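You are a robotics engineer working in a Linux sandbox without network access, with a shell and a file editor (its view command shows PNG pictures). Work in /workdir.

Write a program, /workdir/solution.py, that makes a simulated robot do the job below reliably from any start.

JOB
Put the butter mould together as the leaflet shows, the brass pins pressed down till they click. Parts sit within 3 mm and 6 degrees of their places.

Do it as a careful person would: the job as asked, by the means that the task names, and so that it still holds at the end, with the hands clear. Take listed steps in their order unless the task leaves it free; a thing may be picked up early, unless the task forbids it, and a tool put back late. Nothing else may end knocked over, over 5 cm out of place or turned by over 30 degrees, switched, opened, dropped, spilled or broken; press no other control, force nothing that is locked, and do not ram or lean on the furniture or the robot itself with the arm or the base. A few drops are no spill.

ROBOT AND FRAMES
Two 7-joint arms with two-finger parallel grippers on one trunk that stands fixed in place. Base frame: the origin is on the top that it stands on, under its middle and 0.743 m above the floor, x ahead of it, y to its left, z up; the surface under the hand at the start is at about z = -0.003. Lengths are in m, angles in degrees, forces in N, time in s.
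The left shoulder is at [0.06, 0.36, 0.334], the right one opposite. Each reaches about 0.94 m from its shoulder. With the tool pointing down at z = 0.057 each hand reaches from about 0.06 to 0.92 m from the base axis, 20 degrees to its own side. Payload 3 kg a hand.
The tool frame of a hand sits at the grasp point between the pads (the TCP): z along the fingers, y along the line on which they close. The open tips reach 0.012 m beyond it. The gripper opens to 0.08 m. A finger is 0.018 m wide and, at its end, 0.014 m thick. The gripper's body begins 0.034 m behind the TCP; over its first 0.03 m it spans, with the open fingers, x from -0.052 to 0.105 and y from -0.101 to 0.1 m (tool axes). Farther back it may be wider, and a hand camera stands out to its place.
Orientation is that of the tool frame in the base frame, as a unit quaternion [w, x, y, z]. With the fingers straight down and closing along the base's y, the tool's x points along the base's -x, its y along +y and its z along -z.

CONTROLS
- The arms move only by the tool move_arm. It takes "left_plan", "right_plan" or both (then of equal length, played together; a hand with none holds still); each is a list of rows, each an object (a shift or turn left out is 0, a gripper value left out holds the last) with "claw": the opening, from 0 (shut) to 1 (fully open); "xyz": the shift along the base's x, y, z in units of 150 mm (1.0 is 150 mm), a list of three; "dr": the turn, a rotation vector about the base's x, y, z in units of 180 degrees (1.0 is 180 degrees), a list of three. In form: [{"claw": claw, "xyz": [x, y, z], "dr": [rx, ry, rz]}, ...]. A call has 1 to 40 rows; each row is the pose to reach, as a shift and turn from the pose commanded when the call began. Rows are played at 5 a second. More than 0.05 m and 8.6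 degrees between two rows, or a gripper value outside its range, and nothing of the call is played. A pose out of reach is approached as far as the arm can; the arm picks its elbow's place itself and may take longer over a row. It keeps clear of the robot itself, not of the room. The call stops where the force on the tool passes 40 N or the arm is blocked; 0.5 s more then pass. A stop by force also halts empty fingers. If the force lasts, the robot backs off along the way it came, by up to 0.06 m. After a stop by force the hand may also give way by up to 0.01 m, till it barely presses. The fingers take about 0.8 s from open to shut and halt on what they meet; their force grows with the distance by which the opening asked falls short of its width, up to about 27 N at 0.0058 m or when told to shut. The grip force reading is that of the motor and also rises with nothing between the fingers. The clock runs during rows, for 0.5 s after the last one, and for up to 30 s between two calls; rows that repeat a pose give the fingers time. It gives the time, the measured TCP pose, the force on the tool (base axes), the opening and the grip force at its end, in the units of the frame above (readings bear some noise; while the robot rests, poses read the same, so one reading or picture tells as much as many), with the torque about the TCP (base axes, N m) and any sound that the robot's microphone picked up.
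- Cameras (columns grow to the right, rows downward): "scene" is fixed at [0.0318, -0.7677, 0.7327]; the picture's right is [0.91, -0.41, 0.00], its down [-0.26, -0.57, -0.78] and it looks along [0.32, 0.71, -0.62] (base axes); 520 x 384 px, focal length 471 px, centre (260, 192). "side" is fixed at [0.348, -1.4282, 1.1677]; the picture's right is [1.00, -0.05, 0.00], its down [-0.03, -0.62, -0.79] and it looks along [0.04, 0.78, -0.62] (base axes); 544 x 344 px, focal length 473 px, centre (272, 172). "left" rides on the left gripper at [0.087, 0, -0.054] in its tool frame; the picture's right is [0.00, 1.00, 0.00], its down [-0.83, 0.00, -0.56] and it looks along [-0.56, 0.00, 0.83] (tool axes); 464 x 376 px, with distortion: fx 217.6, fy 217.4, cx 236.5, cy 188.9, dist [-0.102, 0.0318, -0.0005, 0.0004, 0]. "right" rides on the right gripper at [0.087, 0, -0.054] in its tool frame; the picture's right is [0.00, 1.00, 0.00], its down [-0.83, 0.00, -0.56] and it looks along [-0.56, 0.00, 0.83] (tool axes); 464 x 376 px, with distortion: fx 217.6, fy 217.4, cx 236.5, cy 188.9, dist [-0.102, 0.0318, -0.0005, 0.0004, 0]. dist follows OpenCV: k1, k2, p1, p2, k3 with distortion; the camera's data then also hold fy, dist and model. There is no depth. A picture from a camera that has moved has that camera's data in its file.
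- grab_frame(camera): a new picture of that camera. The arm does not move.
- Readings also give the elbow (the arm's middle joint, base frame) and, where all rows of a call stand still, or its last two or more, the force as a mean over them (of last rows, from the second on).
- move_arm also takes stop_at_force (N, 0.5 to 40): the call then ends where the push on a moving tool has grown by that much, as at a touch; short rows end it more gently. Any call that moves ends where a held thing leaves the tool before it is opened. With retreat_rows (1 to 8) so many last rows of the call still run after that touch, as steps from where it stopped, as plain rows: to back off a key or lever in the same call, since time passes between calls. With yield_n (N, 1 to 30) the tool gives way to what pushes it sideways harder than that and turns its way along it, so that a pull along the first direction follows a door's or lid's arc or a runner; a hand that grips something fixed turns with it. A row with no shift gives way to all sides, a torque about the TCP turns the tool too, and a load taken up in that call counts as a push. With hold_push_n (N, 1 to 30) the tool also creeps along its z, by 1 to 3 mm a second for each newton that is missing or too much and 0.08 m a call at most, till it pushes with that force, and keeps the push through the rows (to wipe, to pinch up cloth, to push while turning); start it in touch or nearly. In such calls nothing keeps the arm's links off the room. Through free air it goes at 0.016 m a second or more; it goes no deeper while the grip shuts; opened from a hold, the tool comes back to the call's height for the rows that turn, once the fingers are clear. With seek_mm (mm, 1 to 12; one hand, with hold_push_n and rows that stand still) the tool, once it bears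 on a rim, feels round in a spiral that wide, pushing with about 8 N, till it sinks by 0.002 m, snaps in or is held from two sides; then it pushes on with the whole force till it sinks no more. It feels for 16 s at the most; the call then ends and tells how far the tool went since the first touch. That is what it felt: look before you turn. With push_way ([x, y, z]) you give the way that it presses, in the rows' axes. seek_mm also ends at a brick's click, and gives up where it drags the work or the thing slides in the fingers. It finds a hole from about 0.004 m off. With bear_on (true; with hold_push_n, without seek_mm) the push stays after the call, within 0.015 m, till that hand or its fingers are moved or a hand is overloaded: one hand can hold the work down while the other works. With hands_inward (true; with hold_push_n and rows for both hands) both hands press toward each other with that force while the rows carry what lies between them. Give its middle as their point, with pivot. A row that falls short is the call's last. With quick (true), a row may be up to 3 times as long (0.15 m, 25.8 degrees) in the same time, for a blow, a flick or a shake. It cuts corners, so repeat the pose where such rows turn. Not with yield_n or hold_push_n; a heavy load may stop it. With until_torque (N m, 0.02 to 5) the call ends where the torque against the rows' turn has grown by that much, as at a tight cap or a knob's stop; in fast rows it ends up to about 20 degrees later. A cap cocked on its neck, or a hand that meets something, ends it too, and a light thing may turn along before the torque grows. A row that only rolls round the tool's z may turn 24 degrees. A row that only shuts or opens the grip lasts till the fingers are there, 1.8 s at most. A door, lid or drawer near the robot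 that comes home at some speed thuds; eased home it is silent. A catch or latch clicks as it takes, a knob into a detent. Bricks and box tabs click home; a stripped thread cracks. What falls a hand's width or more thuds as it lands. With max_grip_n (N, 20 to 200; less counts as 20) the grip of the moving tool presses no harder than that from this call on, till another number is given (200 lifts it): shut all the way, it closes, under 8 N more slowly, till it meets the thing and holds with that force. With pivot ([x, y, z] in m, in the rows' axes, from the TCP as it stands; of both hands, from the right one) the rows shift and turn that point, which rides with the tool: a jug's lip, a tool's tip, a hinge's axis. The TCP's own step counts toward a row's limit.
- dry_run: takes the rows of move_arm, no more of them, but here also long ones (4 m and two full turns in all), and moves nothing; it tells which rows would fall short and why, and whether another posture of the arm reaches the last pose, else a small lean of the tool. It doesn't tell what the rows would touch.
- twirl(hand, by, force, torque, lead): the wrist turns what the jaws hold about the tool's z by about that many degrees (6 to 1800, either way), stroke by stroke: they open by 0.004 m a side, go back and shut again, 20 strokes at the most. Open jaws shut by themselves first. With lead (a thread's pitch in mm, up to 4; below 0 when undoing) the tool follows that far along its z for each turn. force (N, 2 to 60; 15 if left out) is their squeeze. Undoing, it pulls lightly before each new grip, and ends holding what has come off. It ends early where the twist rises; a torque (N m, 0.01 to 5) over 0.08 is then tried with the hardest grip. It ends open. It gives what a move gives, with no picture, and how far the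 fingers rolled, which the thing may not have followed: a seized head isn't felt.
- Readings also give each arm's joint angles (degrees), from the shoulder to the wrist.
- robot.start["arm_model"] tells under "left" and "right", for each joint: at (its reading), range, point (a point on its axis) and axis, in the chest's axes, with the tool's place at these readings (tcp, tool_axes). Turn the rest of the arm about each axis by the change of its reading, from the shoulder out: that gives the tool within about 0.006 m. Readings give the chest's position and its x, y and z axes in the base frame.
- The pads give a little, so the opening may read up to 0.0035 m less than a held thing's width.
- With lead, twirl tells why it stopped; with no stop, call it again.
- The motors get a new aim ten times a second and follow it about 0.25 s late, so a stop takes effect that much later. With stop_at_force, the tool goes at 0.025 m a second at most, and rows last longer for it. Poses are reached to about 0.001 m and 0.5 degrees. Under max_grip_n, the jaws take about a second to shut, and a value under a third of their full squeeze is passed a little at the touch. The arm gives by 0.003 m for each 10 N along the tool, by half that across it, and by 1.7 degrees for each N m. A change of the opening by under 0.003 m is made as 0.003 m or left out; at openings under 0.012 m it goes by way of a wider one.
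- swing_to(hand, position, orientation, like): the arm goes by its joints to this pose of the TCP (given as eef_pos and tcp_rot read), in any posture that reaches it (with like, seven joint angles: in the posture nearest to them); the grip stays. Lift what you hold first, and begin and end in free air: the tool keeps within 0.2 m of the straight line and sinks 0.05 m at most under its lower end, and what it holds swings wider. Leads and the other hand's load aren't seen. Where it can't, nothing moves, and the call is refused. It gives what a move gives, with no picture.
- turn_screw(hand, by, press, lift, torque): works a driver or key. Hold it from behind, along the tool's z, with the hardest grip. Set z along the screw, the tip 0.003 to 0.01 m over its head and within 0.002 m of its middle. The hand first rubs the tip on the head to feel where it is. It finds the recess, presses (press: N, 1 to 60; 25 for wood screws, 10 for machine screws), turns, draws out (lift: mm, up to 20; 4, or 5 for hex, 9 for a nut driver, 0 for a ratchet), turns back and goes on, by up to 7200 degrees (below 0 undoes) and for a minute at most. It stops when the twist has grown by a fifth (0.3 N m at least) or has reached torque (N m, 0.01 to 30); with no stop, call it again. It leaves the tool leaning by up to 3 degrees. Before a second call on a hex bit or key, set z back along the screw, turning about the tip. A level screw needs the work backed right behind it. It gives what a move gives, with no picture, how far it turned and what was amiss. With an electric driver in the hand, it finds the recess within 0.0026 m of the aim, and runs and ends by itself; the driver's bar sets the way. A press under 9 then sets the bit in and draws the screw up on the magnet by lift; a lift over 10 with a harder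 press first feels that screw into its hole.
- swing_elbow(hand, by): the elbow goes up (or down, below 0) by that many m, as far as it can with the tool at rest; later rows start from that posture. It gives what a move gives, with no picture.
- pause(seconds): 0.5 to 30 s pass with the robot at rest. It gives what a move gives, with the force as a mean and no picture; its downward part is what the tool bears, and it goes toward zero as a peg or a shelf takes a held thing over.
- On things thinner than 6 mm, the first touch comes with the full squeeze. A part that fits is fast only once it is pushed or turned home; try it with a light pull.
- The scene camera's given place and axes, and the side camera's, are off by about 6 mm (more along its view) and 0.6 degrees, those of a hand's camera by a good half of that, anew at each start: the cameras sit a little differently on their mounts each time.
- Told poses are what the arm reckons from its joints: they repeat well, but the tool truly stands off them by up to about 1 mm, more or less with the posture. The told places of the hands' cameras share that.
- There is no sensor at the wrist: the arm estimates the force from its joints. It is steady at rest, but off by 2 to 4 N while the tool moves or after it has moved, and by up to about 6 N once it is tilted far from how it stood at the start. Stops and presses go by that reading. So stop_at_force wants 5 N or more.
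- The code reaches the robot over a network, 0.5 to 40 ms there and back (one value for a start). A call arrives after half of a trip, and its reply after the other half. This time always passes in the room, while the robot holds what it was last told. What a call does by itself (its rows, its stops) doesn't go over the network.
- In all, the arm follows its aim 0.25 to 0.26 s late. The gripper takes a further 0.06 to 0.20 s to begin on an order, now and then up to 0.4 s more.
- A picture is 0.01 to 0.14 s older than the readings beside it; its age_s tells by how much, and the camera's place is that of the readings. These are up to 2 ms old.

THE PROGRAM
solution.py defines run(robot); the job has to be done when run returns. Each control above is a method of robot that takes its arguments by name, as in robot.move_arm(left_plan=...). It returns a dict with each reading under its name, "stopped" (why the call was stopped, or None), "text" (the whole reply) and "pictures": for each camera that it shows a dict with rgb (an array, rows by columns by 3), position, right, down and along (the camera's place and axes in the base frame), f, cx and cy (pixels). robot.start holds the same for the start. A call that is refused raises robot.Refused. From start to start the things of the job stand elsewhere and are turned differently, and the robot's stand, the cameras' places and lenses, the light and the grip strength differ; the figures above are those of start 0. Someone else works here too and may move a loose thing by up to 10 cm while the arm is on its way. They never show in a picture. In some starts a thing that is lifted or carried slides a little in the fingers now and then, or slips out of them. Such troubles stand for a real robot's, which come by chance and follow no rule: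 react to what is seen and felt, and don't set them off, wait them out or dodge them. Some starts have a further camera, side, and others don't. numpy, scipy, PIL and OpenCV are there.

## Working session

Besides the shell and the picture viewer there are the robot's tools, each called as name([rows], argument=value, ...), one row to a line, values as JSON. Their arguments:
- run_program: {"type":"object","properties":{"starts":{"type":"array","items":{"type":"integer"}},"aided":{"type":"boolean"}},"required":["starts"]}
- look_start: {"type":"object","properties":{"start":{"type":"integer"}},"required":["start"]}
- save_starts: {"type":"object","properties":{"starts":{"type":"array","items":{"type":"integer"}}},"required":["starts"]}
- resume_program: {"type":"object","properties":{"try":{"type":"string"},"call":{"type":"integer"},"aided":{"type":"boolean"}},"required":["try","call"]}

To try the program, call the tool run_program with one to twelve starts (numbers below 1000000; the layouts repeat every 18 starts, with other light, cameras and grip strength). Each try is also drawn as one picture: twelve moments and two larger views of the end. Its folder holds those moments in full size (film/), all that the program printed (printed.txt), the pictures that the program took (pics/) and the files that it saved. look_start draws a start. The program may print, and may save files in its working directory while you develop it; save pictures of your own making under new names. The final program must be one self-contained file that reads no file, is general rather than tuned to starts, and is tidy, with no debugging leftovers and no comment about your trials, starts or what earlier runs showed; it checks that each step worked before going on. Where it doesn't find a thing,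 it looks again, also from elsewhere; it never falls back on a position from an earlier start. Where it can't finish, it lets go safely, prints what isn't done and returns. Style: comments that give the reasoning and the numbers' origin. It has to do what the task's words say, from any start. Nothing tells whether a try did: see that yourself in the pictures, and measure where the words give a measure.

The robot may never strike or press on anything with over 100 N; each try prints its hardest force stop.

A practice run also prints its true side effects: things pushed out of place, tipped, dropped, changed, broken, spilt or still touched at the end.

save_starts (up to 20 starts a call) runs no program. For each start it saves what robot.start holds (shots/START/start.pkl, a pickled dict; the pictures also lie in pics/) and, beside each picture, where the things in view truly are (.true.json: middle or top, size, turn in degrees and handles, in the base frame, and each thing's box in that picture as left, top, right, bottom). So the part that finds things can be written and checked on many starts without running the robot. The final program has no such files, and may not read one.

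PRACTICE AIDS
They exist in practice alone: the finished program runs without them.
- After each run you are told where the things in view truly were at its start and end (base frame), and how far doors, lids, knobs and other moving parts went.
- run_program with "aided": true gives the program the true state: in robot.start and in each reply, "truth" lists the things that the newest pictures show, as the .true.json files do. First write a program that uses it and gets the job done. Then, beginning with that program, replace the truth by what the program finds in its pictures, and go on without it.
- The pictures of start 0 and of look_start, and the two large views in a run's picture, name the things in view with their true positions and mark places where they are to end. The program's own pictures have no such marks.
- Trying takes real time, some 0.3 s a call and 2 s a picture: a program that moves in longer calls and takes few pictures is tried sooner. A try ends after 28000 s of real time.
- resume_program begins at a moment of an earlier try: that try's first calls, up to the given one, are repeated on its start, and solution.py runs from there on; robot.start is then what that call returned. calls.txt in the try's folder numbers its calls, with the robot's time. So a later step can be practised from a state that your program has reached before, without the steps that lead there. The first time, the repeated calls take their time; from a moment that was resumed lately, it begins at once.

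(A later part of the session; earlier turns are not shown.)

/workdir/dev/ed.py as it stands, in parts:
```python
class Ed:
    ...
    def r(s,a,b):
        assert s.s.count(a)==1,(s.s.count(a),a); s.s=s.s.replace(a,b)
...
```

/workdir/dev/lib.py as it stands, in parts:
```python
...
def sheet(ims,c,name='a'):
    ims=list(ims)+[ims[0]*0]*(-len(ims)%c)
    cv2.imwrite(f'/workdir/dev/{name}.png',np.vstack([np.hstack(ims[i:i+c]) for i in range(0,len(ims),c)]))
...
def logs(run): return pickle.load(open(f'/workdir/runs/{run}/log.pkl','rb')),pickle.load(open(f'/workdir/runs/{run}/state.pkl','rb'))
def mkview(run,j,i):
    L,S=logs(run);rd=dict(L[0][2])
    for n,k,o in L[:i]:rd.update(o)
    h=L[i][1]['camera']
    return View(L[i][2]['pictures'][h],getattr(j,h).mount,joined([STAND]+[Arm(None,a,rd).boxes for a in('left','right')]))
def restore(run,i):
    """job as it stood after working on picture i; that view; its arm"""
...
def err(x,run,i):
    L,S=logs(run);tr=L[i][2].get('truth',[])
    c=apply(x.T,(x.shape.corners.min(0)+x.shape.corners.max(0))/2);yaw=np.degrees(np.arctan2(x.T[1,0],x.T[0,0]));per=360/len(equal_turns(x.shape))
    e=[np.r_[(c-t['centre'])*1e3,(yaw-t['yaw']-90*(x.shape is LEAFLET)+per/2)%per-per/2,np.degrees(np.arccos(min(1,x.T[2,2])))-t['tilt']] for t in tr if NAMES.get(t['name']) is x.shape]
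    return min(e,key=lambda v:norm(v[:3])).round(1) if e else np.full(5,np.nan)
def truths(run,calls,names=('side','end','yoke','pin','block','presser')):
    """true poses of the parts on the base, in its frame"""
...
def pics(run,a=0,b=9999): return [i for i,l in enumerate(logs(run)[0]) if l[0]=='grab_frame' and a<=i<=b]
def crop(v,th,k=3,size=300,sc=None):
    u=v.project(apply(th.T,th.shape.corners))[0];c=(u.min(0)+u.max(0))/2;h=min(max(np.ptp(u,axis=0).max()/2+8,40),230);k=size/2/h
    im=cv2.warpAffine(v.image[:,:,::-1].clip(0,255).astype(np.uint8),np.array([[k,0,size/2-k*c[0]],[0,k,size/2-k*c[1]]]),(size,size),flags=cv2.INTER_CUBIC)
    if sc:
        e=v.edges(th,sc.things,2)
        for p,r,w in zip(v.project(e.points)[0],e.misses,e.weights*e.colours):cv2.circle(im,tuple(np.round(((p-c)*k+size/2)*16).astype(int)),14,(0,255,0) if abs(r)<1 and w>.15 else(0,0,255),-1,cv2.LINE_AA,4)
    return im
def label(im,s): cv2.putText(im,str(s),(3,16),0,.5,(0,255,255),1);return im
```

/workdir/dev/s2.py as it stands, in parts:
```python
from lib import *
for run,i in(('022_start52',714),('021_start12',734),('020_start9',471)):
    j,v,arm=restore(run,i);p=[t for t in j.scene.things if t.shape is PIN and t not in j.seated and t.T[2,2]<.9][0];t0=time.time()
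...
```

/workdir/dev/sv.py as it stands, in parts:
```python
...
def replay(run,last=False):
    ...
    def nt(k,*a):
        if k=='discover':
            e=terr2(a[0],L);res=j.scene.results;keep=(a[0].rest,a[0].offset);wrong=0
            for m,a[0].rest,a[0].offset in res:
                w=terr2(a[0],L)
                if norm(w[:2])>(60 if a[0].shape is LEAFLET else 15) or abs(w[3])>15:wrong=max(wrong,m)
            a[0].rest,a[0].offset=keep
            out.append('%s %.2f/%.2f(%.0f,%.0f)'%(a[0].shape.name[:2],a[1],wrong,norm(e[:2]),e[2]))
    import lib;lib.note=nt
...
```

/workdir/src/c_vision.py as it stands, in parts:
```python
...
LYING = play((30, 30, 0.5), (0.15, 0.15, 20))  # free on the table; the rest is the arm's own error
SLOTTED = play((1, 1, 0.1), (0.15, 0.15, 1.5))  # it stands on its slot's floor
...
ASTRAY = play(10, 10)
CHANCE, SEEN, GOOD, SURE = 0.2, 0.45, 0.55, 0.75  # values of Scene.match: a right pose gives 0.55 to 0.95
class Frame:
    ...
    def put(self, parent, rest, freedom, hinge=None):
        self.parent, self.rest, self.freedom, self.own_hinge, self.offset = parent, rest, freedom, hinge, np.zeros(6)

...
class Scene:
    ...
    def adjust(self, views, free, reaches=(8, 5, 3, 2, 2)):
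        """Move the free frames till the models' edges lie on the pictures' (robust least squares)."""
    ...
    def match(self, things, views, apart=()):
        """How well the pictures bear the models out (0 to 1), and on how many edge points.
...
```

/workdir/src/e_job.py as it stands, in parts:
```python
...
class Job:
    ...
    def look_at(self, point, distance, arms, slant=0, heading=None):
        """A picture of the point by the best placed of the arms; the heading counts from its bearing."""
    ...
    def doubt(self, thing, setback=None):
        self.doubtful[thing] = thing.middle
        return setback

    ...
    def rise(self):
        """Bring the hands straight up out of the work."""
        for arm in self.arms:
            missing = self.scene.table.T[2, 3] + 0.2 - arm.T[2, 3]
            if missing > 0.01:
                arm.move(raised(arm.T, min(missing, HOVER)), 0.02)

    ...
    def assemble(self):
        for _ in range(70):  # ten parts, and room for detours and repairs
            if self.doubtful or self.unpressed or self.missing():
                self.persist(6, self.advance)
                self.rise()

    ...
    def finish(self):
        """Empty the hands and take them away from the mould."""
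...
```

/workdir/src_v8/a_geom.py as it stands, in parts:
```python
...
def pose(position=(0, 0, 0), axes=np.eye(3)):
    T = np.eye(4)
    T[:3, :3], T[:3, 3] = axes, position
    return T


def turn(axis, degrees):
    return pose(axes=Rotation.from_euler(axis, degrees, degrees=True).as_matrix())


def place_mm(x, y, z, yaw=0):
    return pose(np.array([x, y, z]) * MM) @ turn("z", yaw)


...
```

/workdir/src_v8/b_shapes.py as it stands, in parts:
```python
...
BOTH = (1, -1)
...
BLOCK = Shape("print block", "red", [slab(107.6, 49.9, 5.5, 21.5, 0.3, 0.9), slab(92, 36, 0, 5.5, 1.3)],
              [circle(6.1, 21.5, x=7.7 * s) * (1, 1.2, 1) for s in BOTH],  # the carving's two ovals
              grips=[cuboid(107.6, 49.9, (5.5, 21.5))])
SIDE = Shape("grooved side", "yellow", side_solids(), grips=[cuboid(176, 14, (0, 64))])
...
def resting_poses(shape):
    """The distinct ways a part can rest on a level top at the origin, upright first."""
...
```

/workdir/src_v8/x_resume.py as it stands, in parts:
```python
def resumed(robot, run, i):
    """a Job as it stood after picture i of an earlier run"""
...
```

```bash
cd /workdir/dev; cat > t2.py <<'E'
from lib import *
def test(run,ns,shape):
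  for n in ns:
    P=pics(run,0,n)[-2:];j,v,a=restore(run,P[-1]);V=[mkview(run,j,i) for i in P];sc=j.scene
    for th in j.seated:
        if th.shape is not shape:continue
        rest,off=th.rest,th.offset;o=[f'{run} {n} z{err(th,run,P[-1])[2]} stays {sc.match([th],V)[0]:.2f} |']
        others=[t for t in sc.things if t is not th]
        for fr in (SLOTTED,ASTRAY):
          for G in (pose(),place_mm(0,0,4)@turn('y',2.6),place_mm(0,0,4)@turn('y',-2.6),place_mm(0,0,8)):
            th.put(j.base,rest@G,fr);sc.adjust(V,[th],(6,4,3,2));o.append('%.2f/%.2f'%(sc.match([th],V)[0],sc.match([th],V,others)[0])+('(%.0f)'%((th.local-rest)[2,3]*1000) if fr is ASTRAY else ''))
          o.append('|')
        th.put(j.base,rest,SLOTTED);th.offset=off
        print(*o)
test('029_start94',[227,473,503,533,593,696,739,870],SIDE)
logs.cache_clear()
test('019_start13',[66,91],BLOCK);logs.cache_clear();test('029_start99',[72],BLOCK);logs.cache_clear();test('020_start9',[72,124,658],SIDE);logs.cache_clear();test('021_start17',[539],SIDE)
E
python t2.py
```

```text
029_start94 227 z0.6 stays 0.58 | 0.58/0.57 0.49/0.48 0.49/0.47 0.31/0.25 | 0.59/0.59(0) 0.57/0.57(1) 0.53/0.52(3) 0.58/0.57(1) |
029_start94 227 z-3.5 stays 0.69 | 0.73/0.73 0.57/0.59 0.61/0.61 0.57/0.57 | 0.75/0.75(-2) 0.62/0.62(9) 0.73/0.72(-2) 0.64/0.64(9) |
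029_start94 473 z0.7 stays 0.48 | 0.46/0.46 0.57/0.59 0.56/0.58 0.60/0.68 | 0.66/0.67(8) 0.64/0.66(8) 0.65/0.67(8) 0.66/0.69(8) |
029_start94 473 z-3.2 stays 0.79 | 0.82/0.82 0.80/0.80 0.87/0.87 0.79/0.79 | 0.88/0.88(4) 0.85/0.86(4) 0.88/0.88(4) 0.88/0.88(4) |
029_start94 503 z0.7 stays 0.46 | 0.51/0.51 0.56/0.59 0.48/0.51 0.55/0.63 | 0.70/0.70(12) 0.65/0.65(12) 0.68/0.68(12) 0.70/0.70(13) |
029_start94 503 z-3.3 stays 0.78 | 0.79/0.79 0.78/0.79 0.81/0.82 0.79/0.80 | 0.79/0.81(5) 0.80/0.81(5) 0.79/0.80(5) 0.79/0.80(5) |
029_start94 533 z0.5 stays 0.47 | 0.51/0.52 0.62/0.64 0.47/0.52 0.59/0.66 | 0.69/0.69(10) 0.72/0.71(10) 0.68/0.68(10) 0.71/0.69(10) |
029_start94 533 z-3.4 stays 0.81 | 0.82/0.83 0.76/0.77 0.84/0.85 0.77/0.78 | 0.81/0.83(4) 0.80/0.83(4) 0.81/0.83(4) 0.80/0.82(4) |
029_start94 593 z0.7 stays 0.47 | 0.50/0.50 0.62/0.64 0.54/0.59 0.57/0.65 | 0.67/0.66(8) 0.68/0.65(8) 0.67/0.65(8) 0.47/0.55(9) |
029_start94 593 z-3.2 stays 0.87 | 0.87/0.87 0.82/0.82 0.85/0.85 0.79/0.79 | 0.87/0.87(4) 0.87/0.88(4) 0.86/0.86(3) 0.86/0.87(4) |
029_start94 696 z0.6 stays 0.48 | 0.42/0.42 0.62/0.63 0.56/0.60 0.61/0.63 | 0.69/0.66(8) 0.67/0.63(8) 0.65/0.61(8) 0.68/0.66(8) |
029_start94 696 z-3.3 stays 0.84 | 0.84/0.84 0.85/0.85 0.85/0.86 0.78/0.79 | 0.85/0.86(3) 0.84/0.85(3) 0.84/0.86(3) 0.85/0.85(3) |
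029_start94 739 z0.8 stays 0.47 | 0.43/0.44 0.61/0.62 0.60/0.62 0.65/0.66 | 0.71/0.68(8) 0.69/0.67(8) 0.73/0.71(8) 0.53/0.58(9) |
029_start94 739 z-3.2 stays 0.85 | 0.85/0.85 0.81/0.82 0.83/0.84 0.77/0.77 | 0.84/0.85(3) 0.84/0.85(3) 0.83/0.85(3) 0.84/0.85(3) |
029_start94 870 z0.7 stays 0.48 | 0.51/0.51 0.65/0.68 0.63/0.66 0.60/0.65 | 0.65/0.69(7) 0.67/0.73(7) 0.68/0.73(7) 0.65/0.69(7) |
029_start94 870 z-3.2 stays 0.81 | 0.81/0.81 0.85/0.84 0.85/0.85 0.78/0.78 | 0.87/0.86(4) 0.87/0.87(4) 0.87/0.87(4) 0.87/0.87(4) |
020_start9 658 z0.9 stays 0.57 | 0.57/0.57 0.53/0.53 0.46/0.49 0.55/0.51 | 0.56/0.57(0) 0.54/0.58(2) 0.55/0.56(1) 0.62/0.57(3) |
020_start9 658 z0.9 stays 0.58 | 0.58/0.59 0.60/0.60 0.57/0.60 0.46/0.59 | 0.57/0.64(-0) 0.57/0.64(4) 0.58/0.62(4) 0.64/0.59(5) |
021_start17 539 z-0.4 stays 0.75 | 0.74/0.73 0.39/0.34 0.48/0.41 0.49/0.33 | 0.72/0.73(-0) 0.73/0.73(-0) 0.73/0.73(-0) 0.71/0.73(-0) |
021_start17 539 z-0.5 stays 0.74 | 0.76/0.76 0.53/0.52 0.42/0.39 0.41/0.37 | 0.77/0.77(0) 0.77/0.77(0) 0.75/0.76(0) 0.75/0.76(0) |
```

```bash
cd /workdir/dev; cat > t3.py <<'E'
from lib import *
run='029_start94';ims=[]
for n in (216,227,473):
    P=pics(run,0,n)[-2:];j,v,a=restore(run,P[-1])
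    for i in P:ims.append(label(crop(mkview(run,j,i),j.base,size=560,sc=j.scene),i))
sheet(ims,3);truths(run,[201,207,212,213,214,216,227,473])
for i in (201,216,473):print([t for t in logs(run)[0][i][2].get('truth',[]) if 'base' in t['name']])
E
python t3.py
```

```text
201 blo(0 0 27 y0 t0) sid(-0 -32 63 y2 t7) sid(-1 32 46 y0 t0)
207 blo(0 0 27 y0 t0) sid(-1 -32 62 y1 t7) sid(-0 32 46 y0 t0)
212 blo(1 0 27 y0 t0) sid(0 -32 58 y1 t8) sid(-0 32 46 y0 t0)
213 blo(1 0 27 y0 t0) sid(3 -31 52 y1 t5) sid(-0 33 46 y0 t0)
214 blo(1 0 27 y0 t0) sid(3 -31 52 y1 t4) sid(-0 33 46 y0 t0)
216 blo(1 0 27 y0 t0) sid(3 -31 52 y1 t4) sid(-0 33 46 y0 t0)
227 blo(1 0 27 y0 t0) sid(3 -33 50 y1 t3) sid(-0 32 46 y0 t0)
473 blo(0 0 27 y0 t0) sid(-0 -33 50 y0 t3) sid(-1 33 46 y0 t0)
[{'name': 'butter mould base', 'centre': [0.205, -0.276, 0.01], 'size': [0.21, 0.116, 0.022], 'yaw': -97.0, 'tilt': 0, 'foot_top_z': [-0.001, 0.021]}]
[{'name': 'butter mould base', 'centre': [0.205, -0.276, 0.01], 'size': [0.21, 0.116, 0.022], 'yaw': -96.0, 'tilt': 0, 'foot_top_z': [-0.001, 0.021]}]
[{'name': 'butter mould base', 'centre': [0.205, -0.276, 0.01], 'size': [0.21, 0.116, 0.022], 'yaw': -95.0, 'tilt': 0, 'foot_top_z': [-0.001, 0.021]}]
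```

View /workdir/dev/a.png

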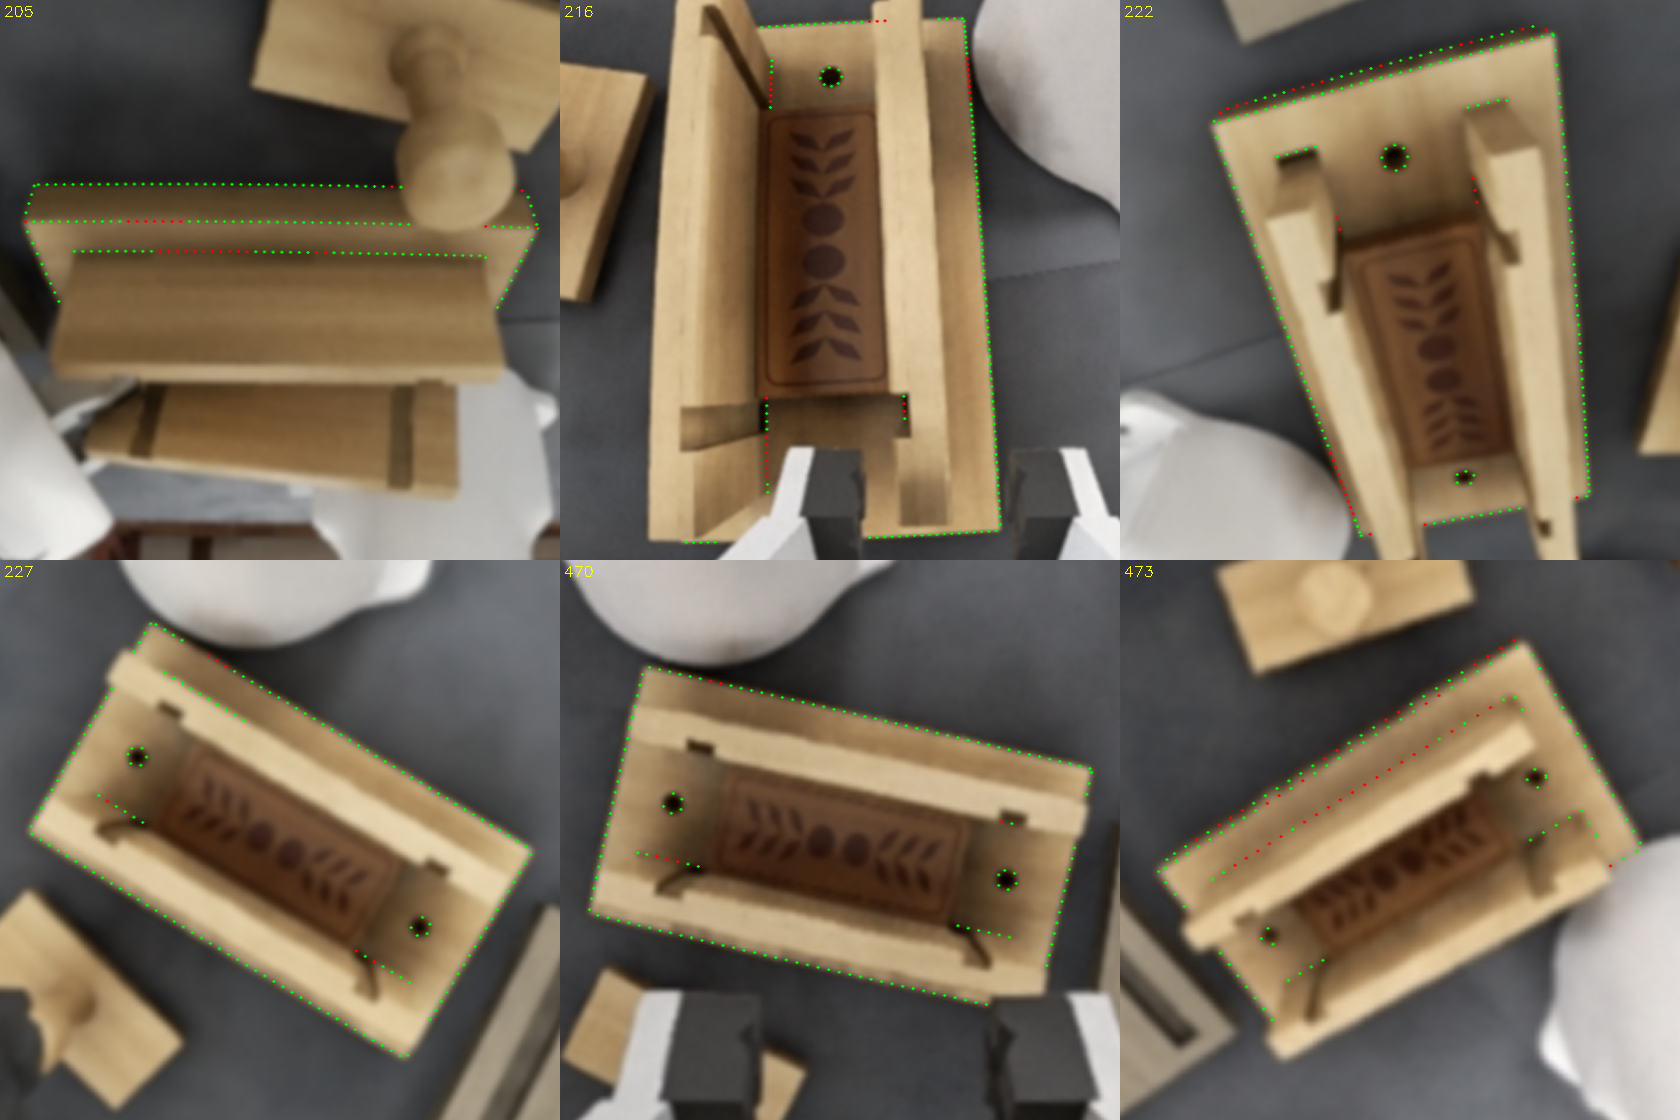

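```bash
cd /workdir/dev && cat > /tmp/e.py <<'E'
from ed import Ed
with Ed('c_vision.py') as e:
    e.r('''        for rest in resting_poses(shape) if shape.grips''','''        if shape is SIDE:  # or stand with one end on the rim of its 8 mm deep slot
            yield from ((before @ place_mm(0, 0, 4) @ turn("y", 2.6 * s), LYING) for s in BOTH)
        for rest in resting_poses(shape) if shape.grips''')
with Ed('e_job.py') as e:
    e.r('''        for headings, enough in (((-30, 90), GOOD), ((150, 30, -90, -150), SEEN)):
            for heading in headings:  # the angles vary, so that a second search sees more than the first
                views += self.look_at(centre, 0.26, arms, 24, heading + self.chance.uniform(-15, 15))
            if len(views) < 2:
''','''        # From above, a side with one end on its slot's rim looks right; it takes low pictures from all round.
        strict = thing.shape is SIDE and thing in self.seated
        for headings, enough in (((-30, 90), GOOD), ((150, 30, -90, -150), SEEN)):
            for heading in headings:  # the angles vary, so that a second search sees more than the first
                views += self.look_at(centre, 0.26, arms, 48 if strict else 24, heading + self.chance.uniform(-15, 15))
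            if len(views) < 2 + strict:
''')
    e.r("0.3) if stays < GOOD else 0","0.3) if stays < GOOD or strict else 0")
E
PYTHONPATH=. python /tmp/e.py; cd ..; cat src/x_resume.py; cat /tmp/r.py; sed -n 214,218p runs/029_start94/calls.txt | cut -c1-100; grep -E "^[0-9]+> (plan|SETBACK|short|DROP|stays|locate|press)" runs/029_start92/notes.txt | awk -F'>' '$1>340' | cut -c1-170 | head -90
```

```text
def resumed(robot, run, i):
    """a Job as it stood after picture i of an earlier run"""
    L=_pk.load(open(f'/workdir/runs/{run}/log.pkl','rb'));st=_pk.load(open(f'/workdir/runs/{run}/state.pkl','rb'))[i]
    robot.start={**L[0][2],**robot.start}
    j=Job(robot);sc=j.scene;sc.table.rest,sc.table.offset=st['table'];j.room=ROOM;by={s.name:s for s in _NAMES.values()}
    for a in j.arms:a.mount.offset=st['mounts'][a.hand]
    sc.things=[Thing(by[t[0]],None,t[2],t[4]) for t in st['things']]
    for th,t in zip(sc.things,st['things']):
        th.parent=sc.table if t[1]=='table' else getattr(j,t[1]) if isinstance(t[1],str) else sc.things[t[1]];th.offset=t[3]
        if t[5]:j.seated.append(th)
        if th.shape is BASE:j.base=th
    return j
def _run(robot):
    late=robot.start['time']>300
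    j=resumed(robot,'026_start93',268 if late else 165)
    p=[t for t in j.scene.things if t.shape is SIDE and t not in j.seated][0]
    j.doubt(p); j.rise()
    try: j.assemble()
    finally: j.finish()
214 353.0 s move_arm
215 354.0 s pause
216 354.0 s grab_frame
217 357.4 s move_arm
218 361.2 s swing_to
352> DROP <brass off[0 0 0 0 0 0] err[-6.2 18.6 184.9 -0.6 86]>
352> SETBACK dev drop
360> stays <brass off[0 0.1 -0 -0 0 0] err[-0 -55.4 -0 0.5 0]> 0.00
360> locate <brass off[0 0 0 0 0 0] err[0.7 0.6 -0.3 12.5 86]> 0.83 [0.61 0.69 0.7 0.83]
360> plan right <brass off[0 0 0 0 0 0] err[0.7 0.6 -0.3 12.5 86]> 17.84 Nudge [-0.008 0.029 0] False -0.97
374> stays <brass off[0.8 4.6 0.2 -0 -0 -2.2] err[4.9 -19.2 0.9 13.3 86]> 0.56
375> plan left <brass off[0 0 0 0 0 0] err[4.9 -19.2 0.9 13.3 86]> 18.22 Nudge [-0.008 0.029 0] False -0.97
393> stays <brass off[-0.6 4.5 0 -0 0 -0.4] err[5.3 -19.9 0.9 12.9 86]> 0.53
393> locate <brass off[0 0 0 0 0 0] err[0.8 1.2 0.7 -14.1 86]> 0.87 [0.56 0.8 0.82 0.87]
394> plan right <brass off[0 0 0 0 0 0] err[0.8 1.2 0.7 -14.1 86]> 18.44 Nudge [-0 -0.02 0] False -0.97
408> stays <brass off[-1 -0.6 0.2 -0 -0 0.2] err[0.1 0.5 1 -14 86]> 0.85
409> plan right <brass off[0 0 0 0 0 0] err[0.1 0.5 1 -14 86]> 18.06 Nudge [0.01 -0.017 0] False -0.97
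423> stays <brass off[-0.3 0.4 -0 -0 0 0.3] err[-0 1 0.9 -13.7 86]> 0.87
424> plan left <brass off[0 0 0 0 0 0] err[-0 1 0.9 -13.7 86]> 19.08 Nudge [-0 -0.02 0] False -0.97
440> stays <brass off[-1.1 -0.4 -0 -0 -0 0.2] err[0.2 1.5 0.9 -14.5 86]> 0.86
441> plan right <brass off[0 0 0 0 0 0] err[0.2 1.5 0.9 -14.5 86]> 21.85 Nudge [0.017 0.01 0] True -1.00
457> stays <brass off[0.9 -0.3 -0 -0 -0 0.1] err[1.2 1.4 0.9 -14.4 86]> 0.86
458> plan left <brass off[0 0 0 0 0 0] err[1.2 1.4 0.9 -14.4 86]> 21.84 Nudge [0.017 0.01 0] True -1.00
474> stays <brass off[-4.5 -4.3 0 -0 -0 0.5] err[-18.3 -8.4 0.9 0.1 86]> 0.00
474> locate <brass off[0 0 0 0 0 0] err[1.4 0.6 0.6 0.1 86]> 0.79 [0.66 0.66 0.74 0.79]
475> plan right <brass off[0 0 0 0 0 0] err[1.4 0.6 0.6 0.1 86]> 25.13 Nudge [-0.005 -0.019 0] True -0.97
491> stays <brass off[-5.7 -3.2 0 -0 0 1.5] err[-1.6 10 0.6 -3.4 86]> 0.58
492> plan right <brass off[0 0 0 0 0 0] err[-1.6 10 0.6 -3.4 86]> 26.10 Nudge [0.008 -0.029 0] True -0.89
508> stays <brass off[-4.6 3.5 0 -0 -0 2.1] err[-12.9 39.4 0.6 -1.3 86]> 0.21
508> locate <brass off[0 0 0 0 0 0] err[-0.1 1.3 0.6 -5.2 86]> 0.75 [0.26 0.26 0.63 0.75]
509> plan right <brass off[0 0 0 0 0 0] err[-0.1 1.3 0.6 -5.2 86]> 25.24 Nudge [-0.01 0.039 0] True -0.89
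525> stays <brass off[0.1 6 0 -0 0 -0.5] err[9.8 -29.9 0.7 -6.7 86]> 0.41
525> locate <brass off[0 0 0 0 0 0] err[0.6 1 0.7 -3.2 86]> 0.82 [0.5 0.79 0.81 0.82]
526> plan left <brass off[0 0 0 0 0 0] err[0.6 1 0.7 -3.2 86]> 25.89 Nudge [0.005 -0.019 0] True -0.97
542> stays <brass off[3.1 -1.4 -0 0 0 -2.8] err[-5.7 15.2 -0.4 -9 86]> 0.50
542> locate <brass off[0 0 0 0 0 0] err[0.8 1 -0.4 -5.9 86]> 0.84 [0.63 0.65 0.67 0.84]
543> plan right <brass off[0 0 0 0 0 0] err[0.8 1 -0.4 -5.9 86]> 22.75 Nudge [0 0.02 0] False -0.97
559> stays <brass off[3.8 -1.6 -0 -0 -0 -0.3] err[4.6 -16.2 0.6 -4.2 86]> 0.41
559> locate <brass off[0 0 0 0 0 0] err[0.5 0.9 0.6 -5.1 86]> 0.84 [0.57 0.62 0.64 0.84]
560> plan right <brass off[0 0 0 0 0 0] err[0.5 0.9 0.6 -5.1 86]> 25.94 Nudge [-0.017 0.01 0] True -0.89
576> stays <brass off[-0 -0.2 0.1 -0 -0 0.7] err[1.1 0.8 0.7 -4.5 86]> 0.83
577> plan right <brass off[0 0 0 0 0 0] err[1.1 0.8 0.7 -4.5 86]> 25.20 Nudge [-0 -0.02 0] False -0.77
594> stays <brass off[0.3 0.2 -0 0 0 -0] err[1.4 1 0.7 -4.5 86]> 0.82
595> plan left <brass off[0 0 0 0 0 0] err[1.4 1 0.7 -4.5 86]> 27.11 Nudge [-0 -0.02 0] True -0.89
613> stays <brass off[-1.6 -7.2 0 -0 -0 1.8] err[-1.7 7.3 0.7 -14.7 86]> 0.64
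614> plan left <brass off[0 0 0 0 0 0] err[-1.7 7.3 0.7 -14.7 86]> 26.40 Nudge [-0.01 0.017 0] True -0.89
632> stays <brass off[-1.4 0.9 -0 0 0 0.3] err[5.1 -6.9 0.7 -14.3 86]> 0.66
633> SETBACK no hand can get at the brass pin
633> SETBACK no hand can get at the brass pin
633> SETBACK no hand can get at the brass pin
633> SETBACK no hand can get at the brass pin
633> SETBACK no hand can get at the brass pin
633> SETBACK no hand can get at the brass pin
```

```bash
cd /workdir; cat > /tmp/r.py <<'E'
def _run(robot):
    j=resumed(robot,'029_start94',216)
    p=[t for t in j.seated if t.shape is SIDE and t.rest[1,3]<0][0]
    j.doubt(p); j.rise()
    try: j.assemble()
    finally: j.finish()
E
./build.sh dev "$(cat src/x_resume.py /tmp/r.py)"; cd dev; cat > t3.py <<'E'
from lib import *
run='029_start92';ims=[]
for n in (360,393,474,559):
    P=pics(run,0,n)[-2:];j,v,a=restore(run,P[-1])
    for i in P:ims.append(label(mkview(run,j,i).image[...,::-1].astype(np.uint8).copy(),i))
sheet(ims,4)
E
python t3.py; sed -n '/    def reach/,/    def check_grip/p' ../src/e_job.py
```

```text
2122 ../solution.py
    def reach(self, arm, part, T, tools, widths):
        """For the part at T, the cost of each grasp (infinite if not possible) and its posture at HOVER."""
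        around, itself = self.obstacles(arm, 1, part), moved(T, part.shape.boxes)
        obstacles, targets = joined([around, itself]), T @ tools
        ways = np.stack([backed(targets, distance) for distance in (0, HOVER / 2, HOVER)], 1)
        costs, postures = np.full(len(tools), np.inf), np.zeros((len(tools), 7))
        from_above = (targets[:, 2, 2] < 0.1) & (abs(targets[:, 2, 1]) < 0.8)
        for width in np.unique(widths.round(4)):
            hand = hand_boxes(min(width + SPARE, 0.08) if width else 0)
            index = np.flatnonzero(from_above & (widths.round(4) == width))
            index = index[clearance(moved(targets[index], hand), obstacles, MM) > 0]
            index = index[clearance(moved(targets[index], hand_boxes(width - 2 * MM)), around, MM) > 0]
            if not len(index):
                continue
            q, cost = arm.chain.inverse(ways[index].reshape(-1, 4, 4))
            q, cost = q.reshape(len(index), 3, -1, 7), cost.reshape(len(index), 3, -1).max(1)
            for _ in range(4):  # the cheapest postures in turn, till one has room
                rows = np.flatnonzero(np.isfinite(cost.min(1)) & np.isinf(costs[index]))
                best = cost[rows].argmin(1)
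                room = arm.chain.room(q[rows, :, best].reshape(-1, 7), hand, obstacles).reshape(-1, 3)
                cramped = 50 * np.maximum(0.04 - room[:, 2], 0)  # up there, only the robot and the walls are near
                costs[index[rows]] = np.where(room.min(1) > 0, cost[rows, best] + cramped, np.inf)
                postures[index[rows]], cost[rows, best] = q[rows, 2, best], np.inf
        # A hand that leans by over 30 degrees sees ever less of what is under it, and nothing with its camera below.
        lean, blind = np.maximum(targets[:, 2, 2] + 0.87, 0), (targets @ CAMERA)[:, 2, 2] > -0.2
        return costs + 4 * lean + 3 * blind + arm.aversion(targets), postures

    def surroundings(self, thing):
        return joined([other.boxes for other in self.scene.things if not other.rides_on(thing)] + [self.feet])

    def free_places(self, part):
        """Places on the table in front of the robot and 9 cm clear of all things, the handiest first."""
        places = np.array([pose((x, y, 0)) for x in np.arange(-0.3, 0.31, 0.03) for y in np.arange(-0.57, 0.58, 0.03)])
        T = self.scene.table.T @ places
        clear = clearance(moved(T, boxes_around([cuboid(0, 0, (0, 10))], 0.09)), self.surroundings(part)) > 0
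        # An arm is at its best about 0.5 m from its shoulder, and of little use 0.22 m nearer or farther.
        off = np.array([norm(T[:, :2, 3] - arm.chain.shoulder[:2], axis=1) - 0.5 for arm in self.arms])
        good = clear & (T[:, 0, 3] > 0.15) & (abs(off).min(0) < 0.22)
        return places[good][norm(off, axis=0)[good].argsort()]

    def plan(self, parts, seats):
        """The cheapest carry of one of the parts to a seat, or to a spot from where that is easy.

        Where no hand has room at a part or at a seat, it is a shift of the part, its drainer or the mould.
        """
        shape, table = parts[0].shape, self.scene.table
        tools, widths, costs, plain = grasps(shape)
        if parts[0].parent in self.arms:  # only the grasp that it has will do for this carry
            part, arm = parts[0], parts[0].parent
            tools, widths, costs = np.r_[tools, [inv(part.local)]], np.r_[widths, arm.opening], np.r_[costs, 0]
            plain = np.r_[plain, False]
            takes = {(arm, part): (np.r_[np.full(len(costs) - 1, np.inf), 0], np.zeros((len(costs), 7)))}
        else:
            takes = {(arm, part): self.reach(arm, part, part.T, tools, widths) for arm in self.arms for part in parts}
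            for part in parts:
                if all(np.isinf(takes[arm, part][0].min()) for arm in self.arms):
                    if part.parent is not table and part.T[2, 2] > 0.9:
                        return self.plan_drag(part.parent, part.rest, shape)
                    if all(np.isinf(take.min()) for take, _ in takes.values()):
                        return self.plan_nudge(part)

        def puts(support, spot):
            T, usable = support.T @ spot, widths
            if shape is PIN and support is self.base:  # it goes in as far as its catch, held by its head
                T, usable = raised(T, CATCH), np.where(widths > 0.012, widths, np.nan)
            return {arm: self.reach(arm, parts[0], T, tools, usable) for arm in self.arms}

        def carries(support, spot, put, extra):
            for (arm, part), (take, starts) in takes.items():
                total = costs + take + put[arm][0] + extra
                k = total.argmin()
                yield Carry(total[k], arm, part, tools[k], widths[k], starts[k], support, spot, put[arm][1][k])

        options, seating = [], {arm: np.full(len(costs), np.inf if seats else 0) for arm in self.arms}
        for seat in seats:
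            ways = [(seat @ E, puts(self.base, seat @ E)) for E in equal_turns(shape)]
            if all(np.isinf(put[arm][0].min()) for _, put in ways for arm in self.arms) and len(takes) > 1:
                return self.plan_drag(self.base, seat, shape)
            for spot, put in ways:
                options += carries(self.base, spot, put, 0)
                seating = {arm: np.minimum(seating[arm], put[arm][0]) for arm in self.arms}
        upright = all(part.T[2, 2] > 0.9 for part in parts) and shape is not PIN
        rests = [rest @ E for rest in resting_poses(shape)[:1 if upright else None]
                 for E in equal_turns(shape)[:1 if shape is PIN or abs(rest[2, 2]) > 0.9 else None]]
        useful = plain | np.isfinite([take for take, _ in takes.values()] + list(seating.values())).any(0)
        widths, places, stops = np.where(useful, widths, np.nan), self.free_places(parts[0]), []
        for count in range(5):
            cheap = DETOUR + 2 + count * (0 if upright else DETOUR)  # a further place would hardly beat this
            if not len(places) or any(option.cost < cheap for option in options):
                break
            spots = [places[0] @ turn("z", yaw) @ rest for rest in rests for yaw in range(0, 360, 60)]
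            stops += [(spot, puts(table, spot)) for spot in spots]
            places = places[norm(places - places[0], axis=(1, 2)) > 0.12]
            onward = seating  # for each arm and grasp, the least cost from there to a seat
            for _ in range(3):  # turning a part over can take that many stops
                extras = [DETOUR + min((costs + put[arm][0] + onward[arm]).min() for arm in self.arms)
                          for _, put in stops]
                for (_, put), extra in zip(stops, extras):
                    onward = {arm: np.minimum(onward[arm], put[arm][0] + extra) for arm in self.arms}
            for (spot, put), extra in zip(stops, extras):
                options += carries(table, spot, put, extra)
        if any(np.isfinite(option.cost) for option in options):
            return min(options, key=lambda option: option.cost)
        if parts[0].parent is table:
            return self.plan_nudge(parts[0])
        raise Setback(f"no way was found to bring the {shape.name} to its seat")

    def plan_drag(self, support, slot, shape):
        """A drag of a drainer or the mould, by a part that sits in it, that makes room for a hand at the slot.

        It stays within 4 cm and 24 degrees of where it was found: the job allows 5 cm and 30.
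        """
        table = self.scene.table
        handles = [t for t in self.scene.group(support) if t.shape in (BLOCK, SIDE, END, PIN) and t.T[2, 2] > 0.995]
        shifts = [np.zeros(3)] + [turn("z", a)[:3, 0] * r for a in range(0, 360, 20) for r in (0.02, 0.04)]
        drags = [pose(shift) @ turn("z", a) for shift in shifts for a in range(-24, 25, 12)]
        untried = [drag for drag in drags if all(differs(drag, done, 0.01, 6) for done in support.drags)]
        spots = support.local @ inv(support.drags[-1]) @ untried
        others = self.surroundings(support)
        gaps = clearance(moved(table.T @ np.r_[spots, [support.local]], support.shape.boxes), others)
        spots = spots[gaps[:-1] >= min(6 * MM, gaps[-1])]
        tools, widths, costs, _ = grasps(shape)
        upright = (costs == 0) & (tools[:, 2, 2] < -0.9)
        width = widths[upright].min()
        hands = [moved(table.T @ spots @ slot @ tool, hand_boxes(width + SPARE))
                 for tool in tools[upright & (widths < width + MM)]]
        room = np.max([clearance(hand, joined([others, moved(table.T, ROOM)]), 0.2) for hand in hands], 0)
        for spot in spots[np.argsort(-room)[:12]]:
            options, before = [], (support.rest, support.offset)
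            for part, arm in itertools.product(handles, self.arms):
                tools, widths, costs, _ = grasps(part.shape)
                take, starts = self.reach(arm, part, part.T, tools, widths)
                support.put(table, spot, LYING)
                put, ends = self.reach(arm, part, part.T, tools, widths)
                support.rest, support.offset = before
                total = costs + take + put + 20 * part.shape.is_round  # a pin cannot steer
                total[abs(starts - ends).max(1) > 1] = np.inf  # no change of posture under way
                k = total.argmin()
                options.append(Drag(total[k], arm, part, tools[k], widths[k], starts[k], spot))
            if any(np.isfinite(option.cost) for option in options):
                return min(options, key=lambda option: option.cost)
        raise Setback(f"there is no room for a hand at the {support.shape.name}")

    def plan_nudge(self, part):
        """A slide of a loose part by 2 to 8 cm (farther, it may stray): to where it can be gripped, or towards room."""
        free = KDTree((self.scene.table.T @ self.free_places(part))[:, :3, 3] - part.middle)
        others, (tools, widths, costs, _), ways = self.surroundings(part), grasps(part.shape), []
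        for angle in range(0, 360, 15):
            shifts = np.outer(np.arange(9) * 0.01, turn("z", angle)[:3, 0])
            gaps = clearance(moved(np.array([pose(shift) for shift in shifts]), part.boxes), others)
            count = np.sum(np.minimum.accumulate(gaps) > min(gaps[0], 0) - 3 * MM)
            if count > 2:
                k = 2 + (gaps + norm(shifts, axis=1) / 4)[2:count].argmax()
                takes = [costs + self.reach(arm, part, pose(shifts[k]) @ part.T, tools, widths)[0] for arm in self.arms]
                ways.append((min(np.min(takes), 8) + 30 * (free.query(shifts[k])[0] - gaps[k]), angle, shifts[k]))
        tips, costs = touches(0, 14, 27, 40, 55)
        fingers, steps, options = some(hand_boxes(0), 0, 6), np.arange(0, 0.12, 0.002), []
        for worth, _, shift in sorted(ways):
            if any(option.cost < worth + 3 for option in options):
                break
            for on_top, back in ((True, np.array([0, 0, 1])), (False, -unit(shift))):
                # Each way of holding the hand, backed off from the part's middle till it is just clear of it.
                tools = np.array([pose(part.middle + back * step) for step in steps]) @ tips[:, None]
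                clear = clearance(moved(tools.reshape(-1, 4, 4), fingers), part.boxes, 0.01).reshape(len(tips), -1) > MM
                tools = inv(part.T) @ tools[np.arange(len(tips)), clear.argmax(1)]
                # Under the tips, a round part would roll, and one that lies on something would drag that along.
                extra = worth + (8 * (part.shape.is_round or part.parent is not self.scene.table) if on_top else 2)
                for arm in self.arms:
                    (first, starts), (last, ends) = (self.reach(arm, part, T, tools, 0 * costs)
                                                     for T in (part.T, pose(shift) @ part.T))
                    total = np.where(abs(starts - ends).max(1) < 1, costs + first + last + extra, np.inf)
                    k = total.argmin()
                    options.append(Nudge(total[k], arm, part, part.T @ tools[k], starts[k], shift, on_top))
        if all(np.isinf(option.cost) for option in options):
            raise Setback(f"no hand can get at the {part.shape.name}")
        return min(options, key=lambda option: option.cost)

    # -- handling -----------------------------------------------------------

    def check_grip(self, arm):
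```

View /workdir/dev/a.png

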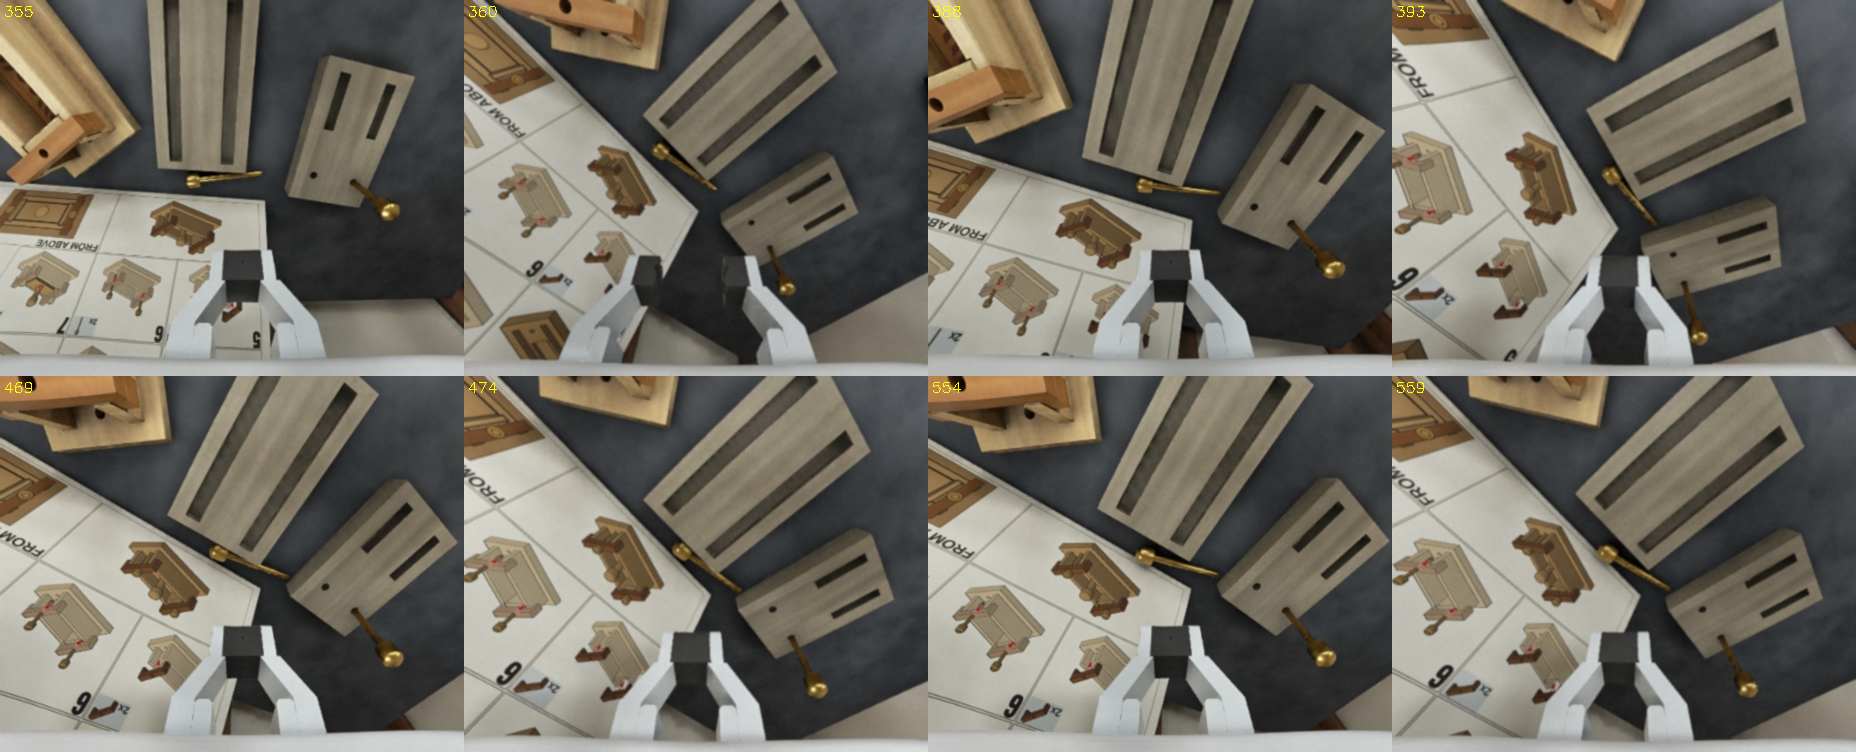

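resume_program(try="029_start94", call=216, aided=true)

```text
start 94: the program crashed; ended at 2265 s after 1125 calls; force stops 0; side effects: none; picture: runs/030_start94/film.png
truly, at the start (base frame, m): butter mould base middle [0.204, -0.276, 0.01], turned -96.0 degrees; carved print block middle [0.133, -0.474, 0.01], turned -70.0 degrees; grooved side middle [0.28, -0.057, 0.039], turned -1.0 degrees; end piece middle [0.188, 0.135, 0.043], turned -121.0 degrees; wooden yoke middle [0.305, -0.639, 0.017], turned 52.0 degrees; grooved side middle [0.279, -0.123, 0.039], turned -1.0 degrees; end piece middle [0.159, 0.087, 0.043], turned -121.0 degrees; wooden yoke middle [0.284, -0.49, 0.017], turned 66.0 degrees; butter presser middle [0.322, -0.336, 0.039], turned 71.0 degrees; brass pin middle [0.265, 0.088, 0.058], turned -121.0 degrees; brass pin middle [0.237, 0.04, 0.058], turned -121.0 degrees; leaflet middle [0.503, -0.334, 0.132], turned -94.0 degrees; long drainer middle [0.279, -0.09, 0.009], turned -91.0 degrees
truly, at the end (base frame, m): butter mould base middle [0.206, -0.278, 0.01], turned -95.0 degrees; carved print block middle [0.206, -0.278, 0.026], turned 85.0 degrees; grooved side middle [0.173, -0.275, 0.045], turned -95.0 degrees; end piece middle [0.201, -0.339, 0.049], turned -96.0 degrees; wooden yoke middle [0.213, -0.202, 0.075], turned 85.0 degrees; grooved side middle [0.239, -0.282, 0.045], turned 85.0 degrees; end piece middle [0.211, -0.219, 0.049], turned -95.0 degrees; wooden yoke middle [0.199, -0.331, 0.073], turned 9.0 degrees; butter presser middle [0.322, -0.336, 0.039], turned 71.0 degrees; brass pin middle [0.265, 0.088, 0.058], turned -121.0 degrees; brass pin middle [0.237, 0.04, 0.058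], turned -121.0 degrees
Setback: the end piece slipped out of the fingers.
Setback: the right arm cannot reach its goal.
Setback: a part of the mould seems to have moved.
Setback: the left arm cannot reach its goal.
Setback: the yoke slipped out of the fingers.
Setback: the right arm did not get the yoke into its place.
Setback: a part of the mould seems to have moved.
Setback: a part of the mould seems to have moved.
Setback: the base is not where it was.
Setback: the right arm cannot reach its goal.
Setback: the left arm has the other one in its way.
Setback: the left arm cannot reach its goal.
Setback: the yoke slipped out of the fingers.
Setback: the right arm cannot reach its goal.
Setback: the left arm cannot reach its goal.
Setback: no way was found to bring the yoke to its seat.
Setback: no way was found to bring the yoke to its seat.
Setback: no way was found to bring the yoke to its seat.
Setback: no way was found to bring the yoke to its seat.
cpu 492 calls 1126 pics 164
Traceback (most recent call last):
  File "solution.py", line 2100, in run
    try: _run(_Rec(robot))
         ~~~~^^^^^^^^^^^^^
  File "solution.py", line 2121, in _run
    try: j.assemble()
         ~~~~~~~~~~^^
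  File "solution.py", line 2008, in assemble
    self.persist(6, self.advance)
    ~~~~~~~~~~~~^^^^^^^^^^^^^^^^^
  File "solution.py", line 1994, in persist
    raise reason
  File "solution.py", line 1984, in persist
    return step(*arguments)
  File "solution.py", line 1963, in advance
    carry = self.plan([part for part in begun if part.parent in self.arms] or begun or parts, seats)
  File "solution.py", line 1669, in plan
    raise Setback(f"no way was found to bring the {shape.name} to its seat")
<run_path>.Setback: no way was found to bring the yoke to its seat
```

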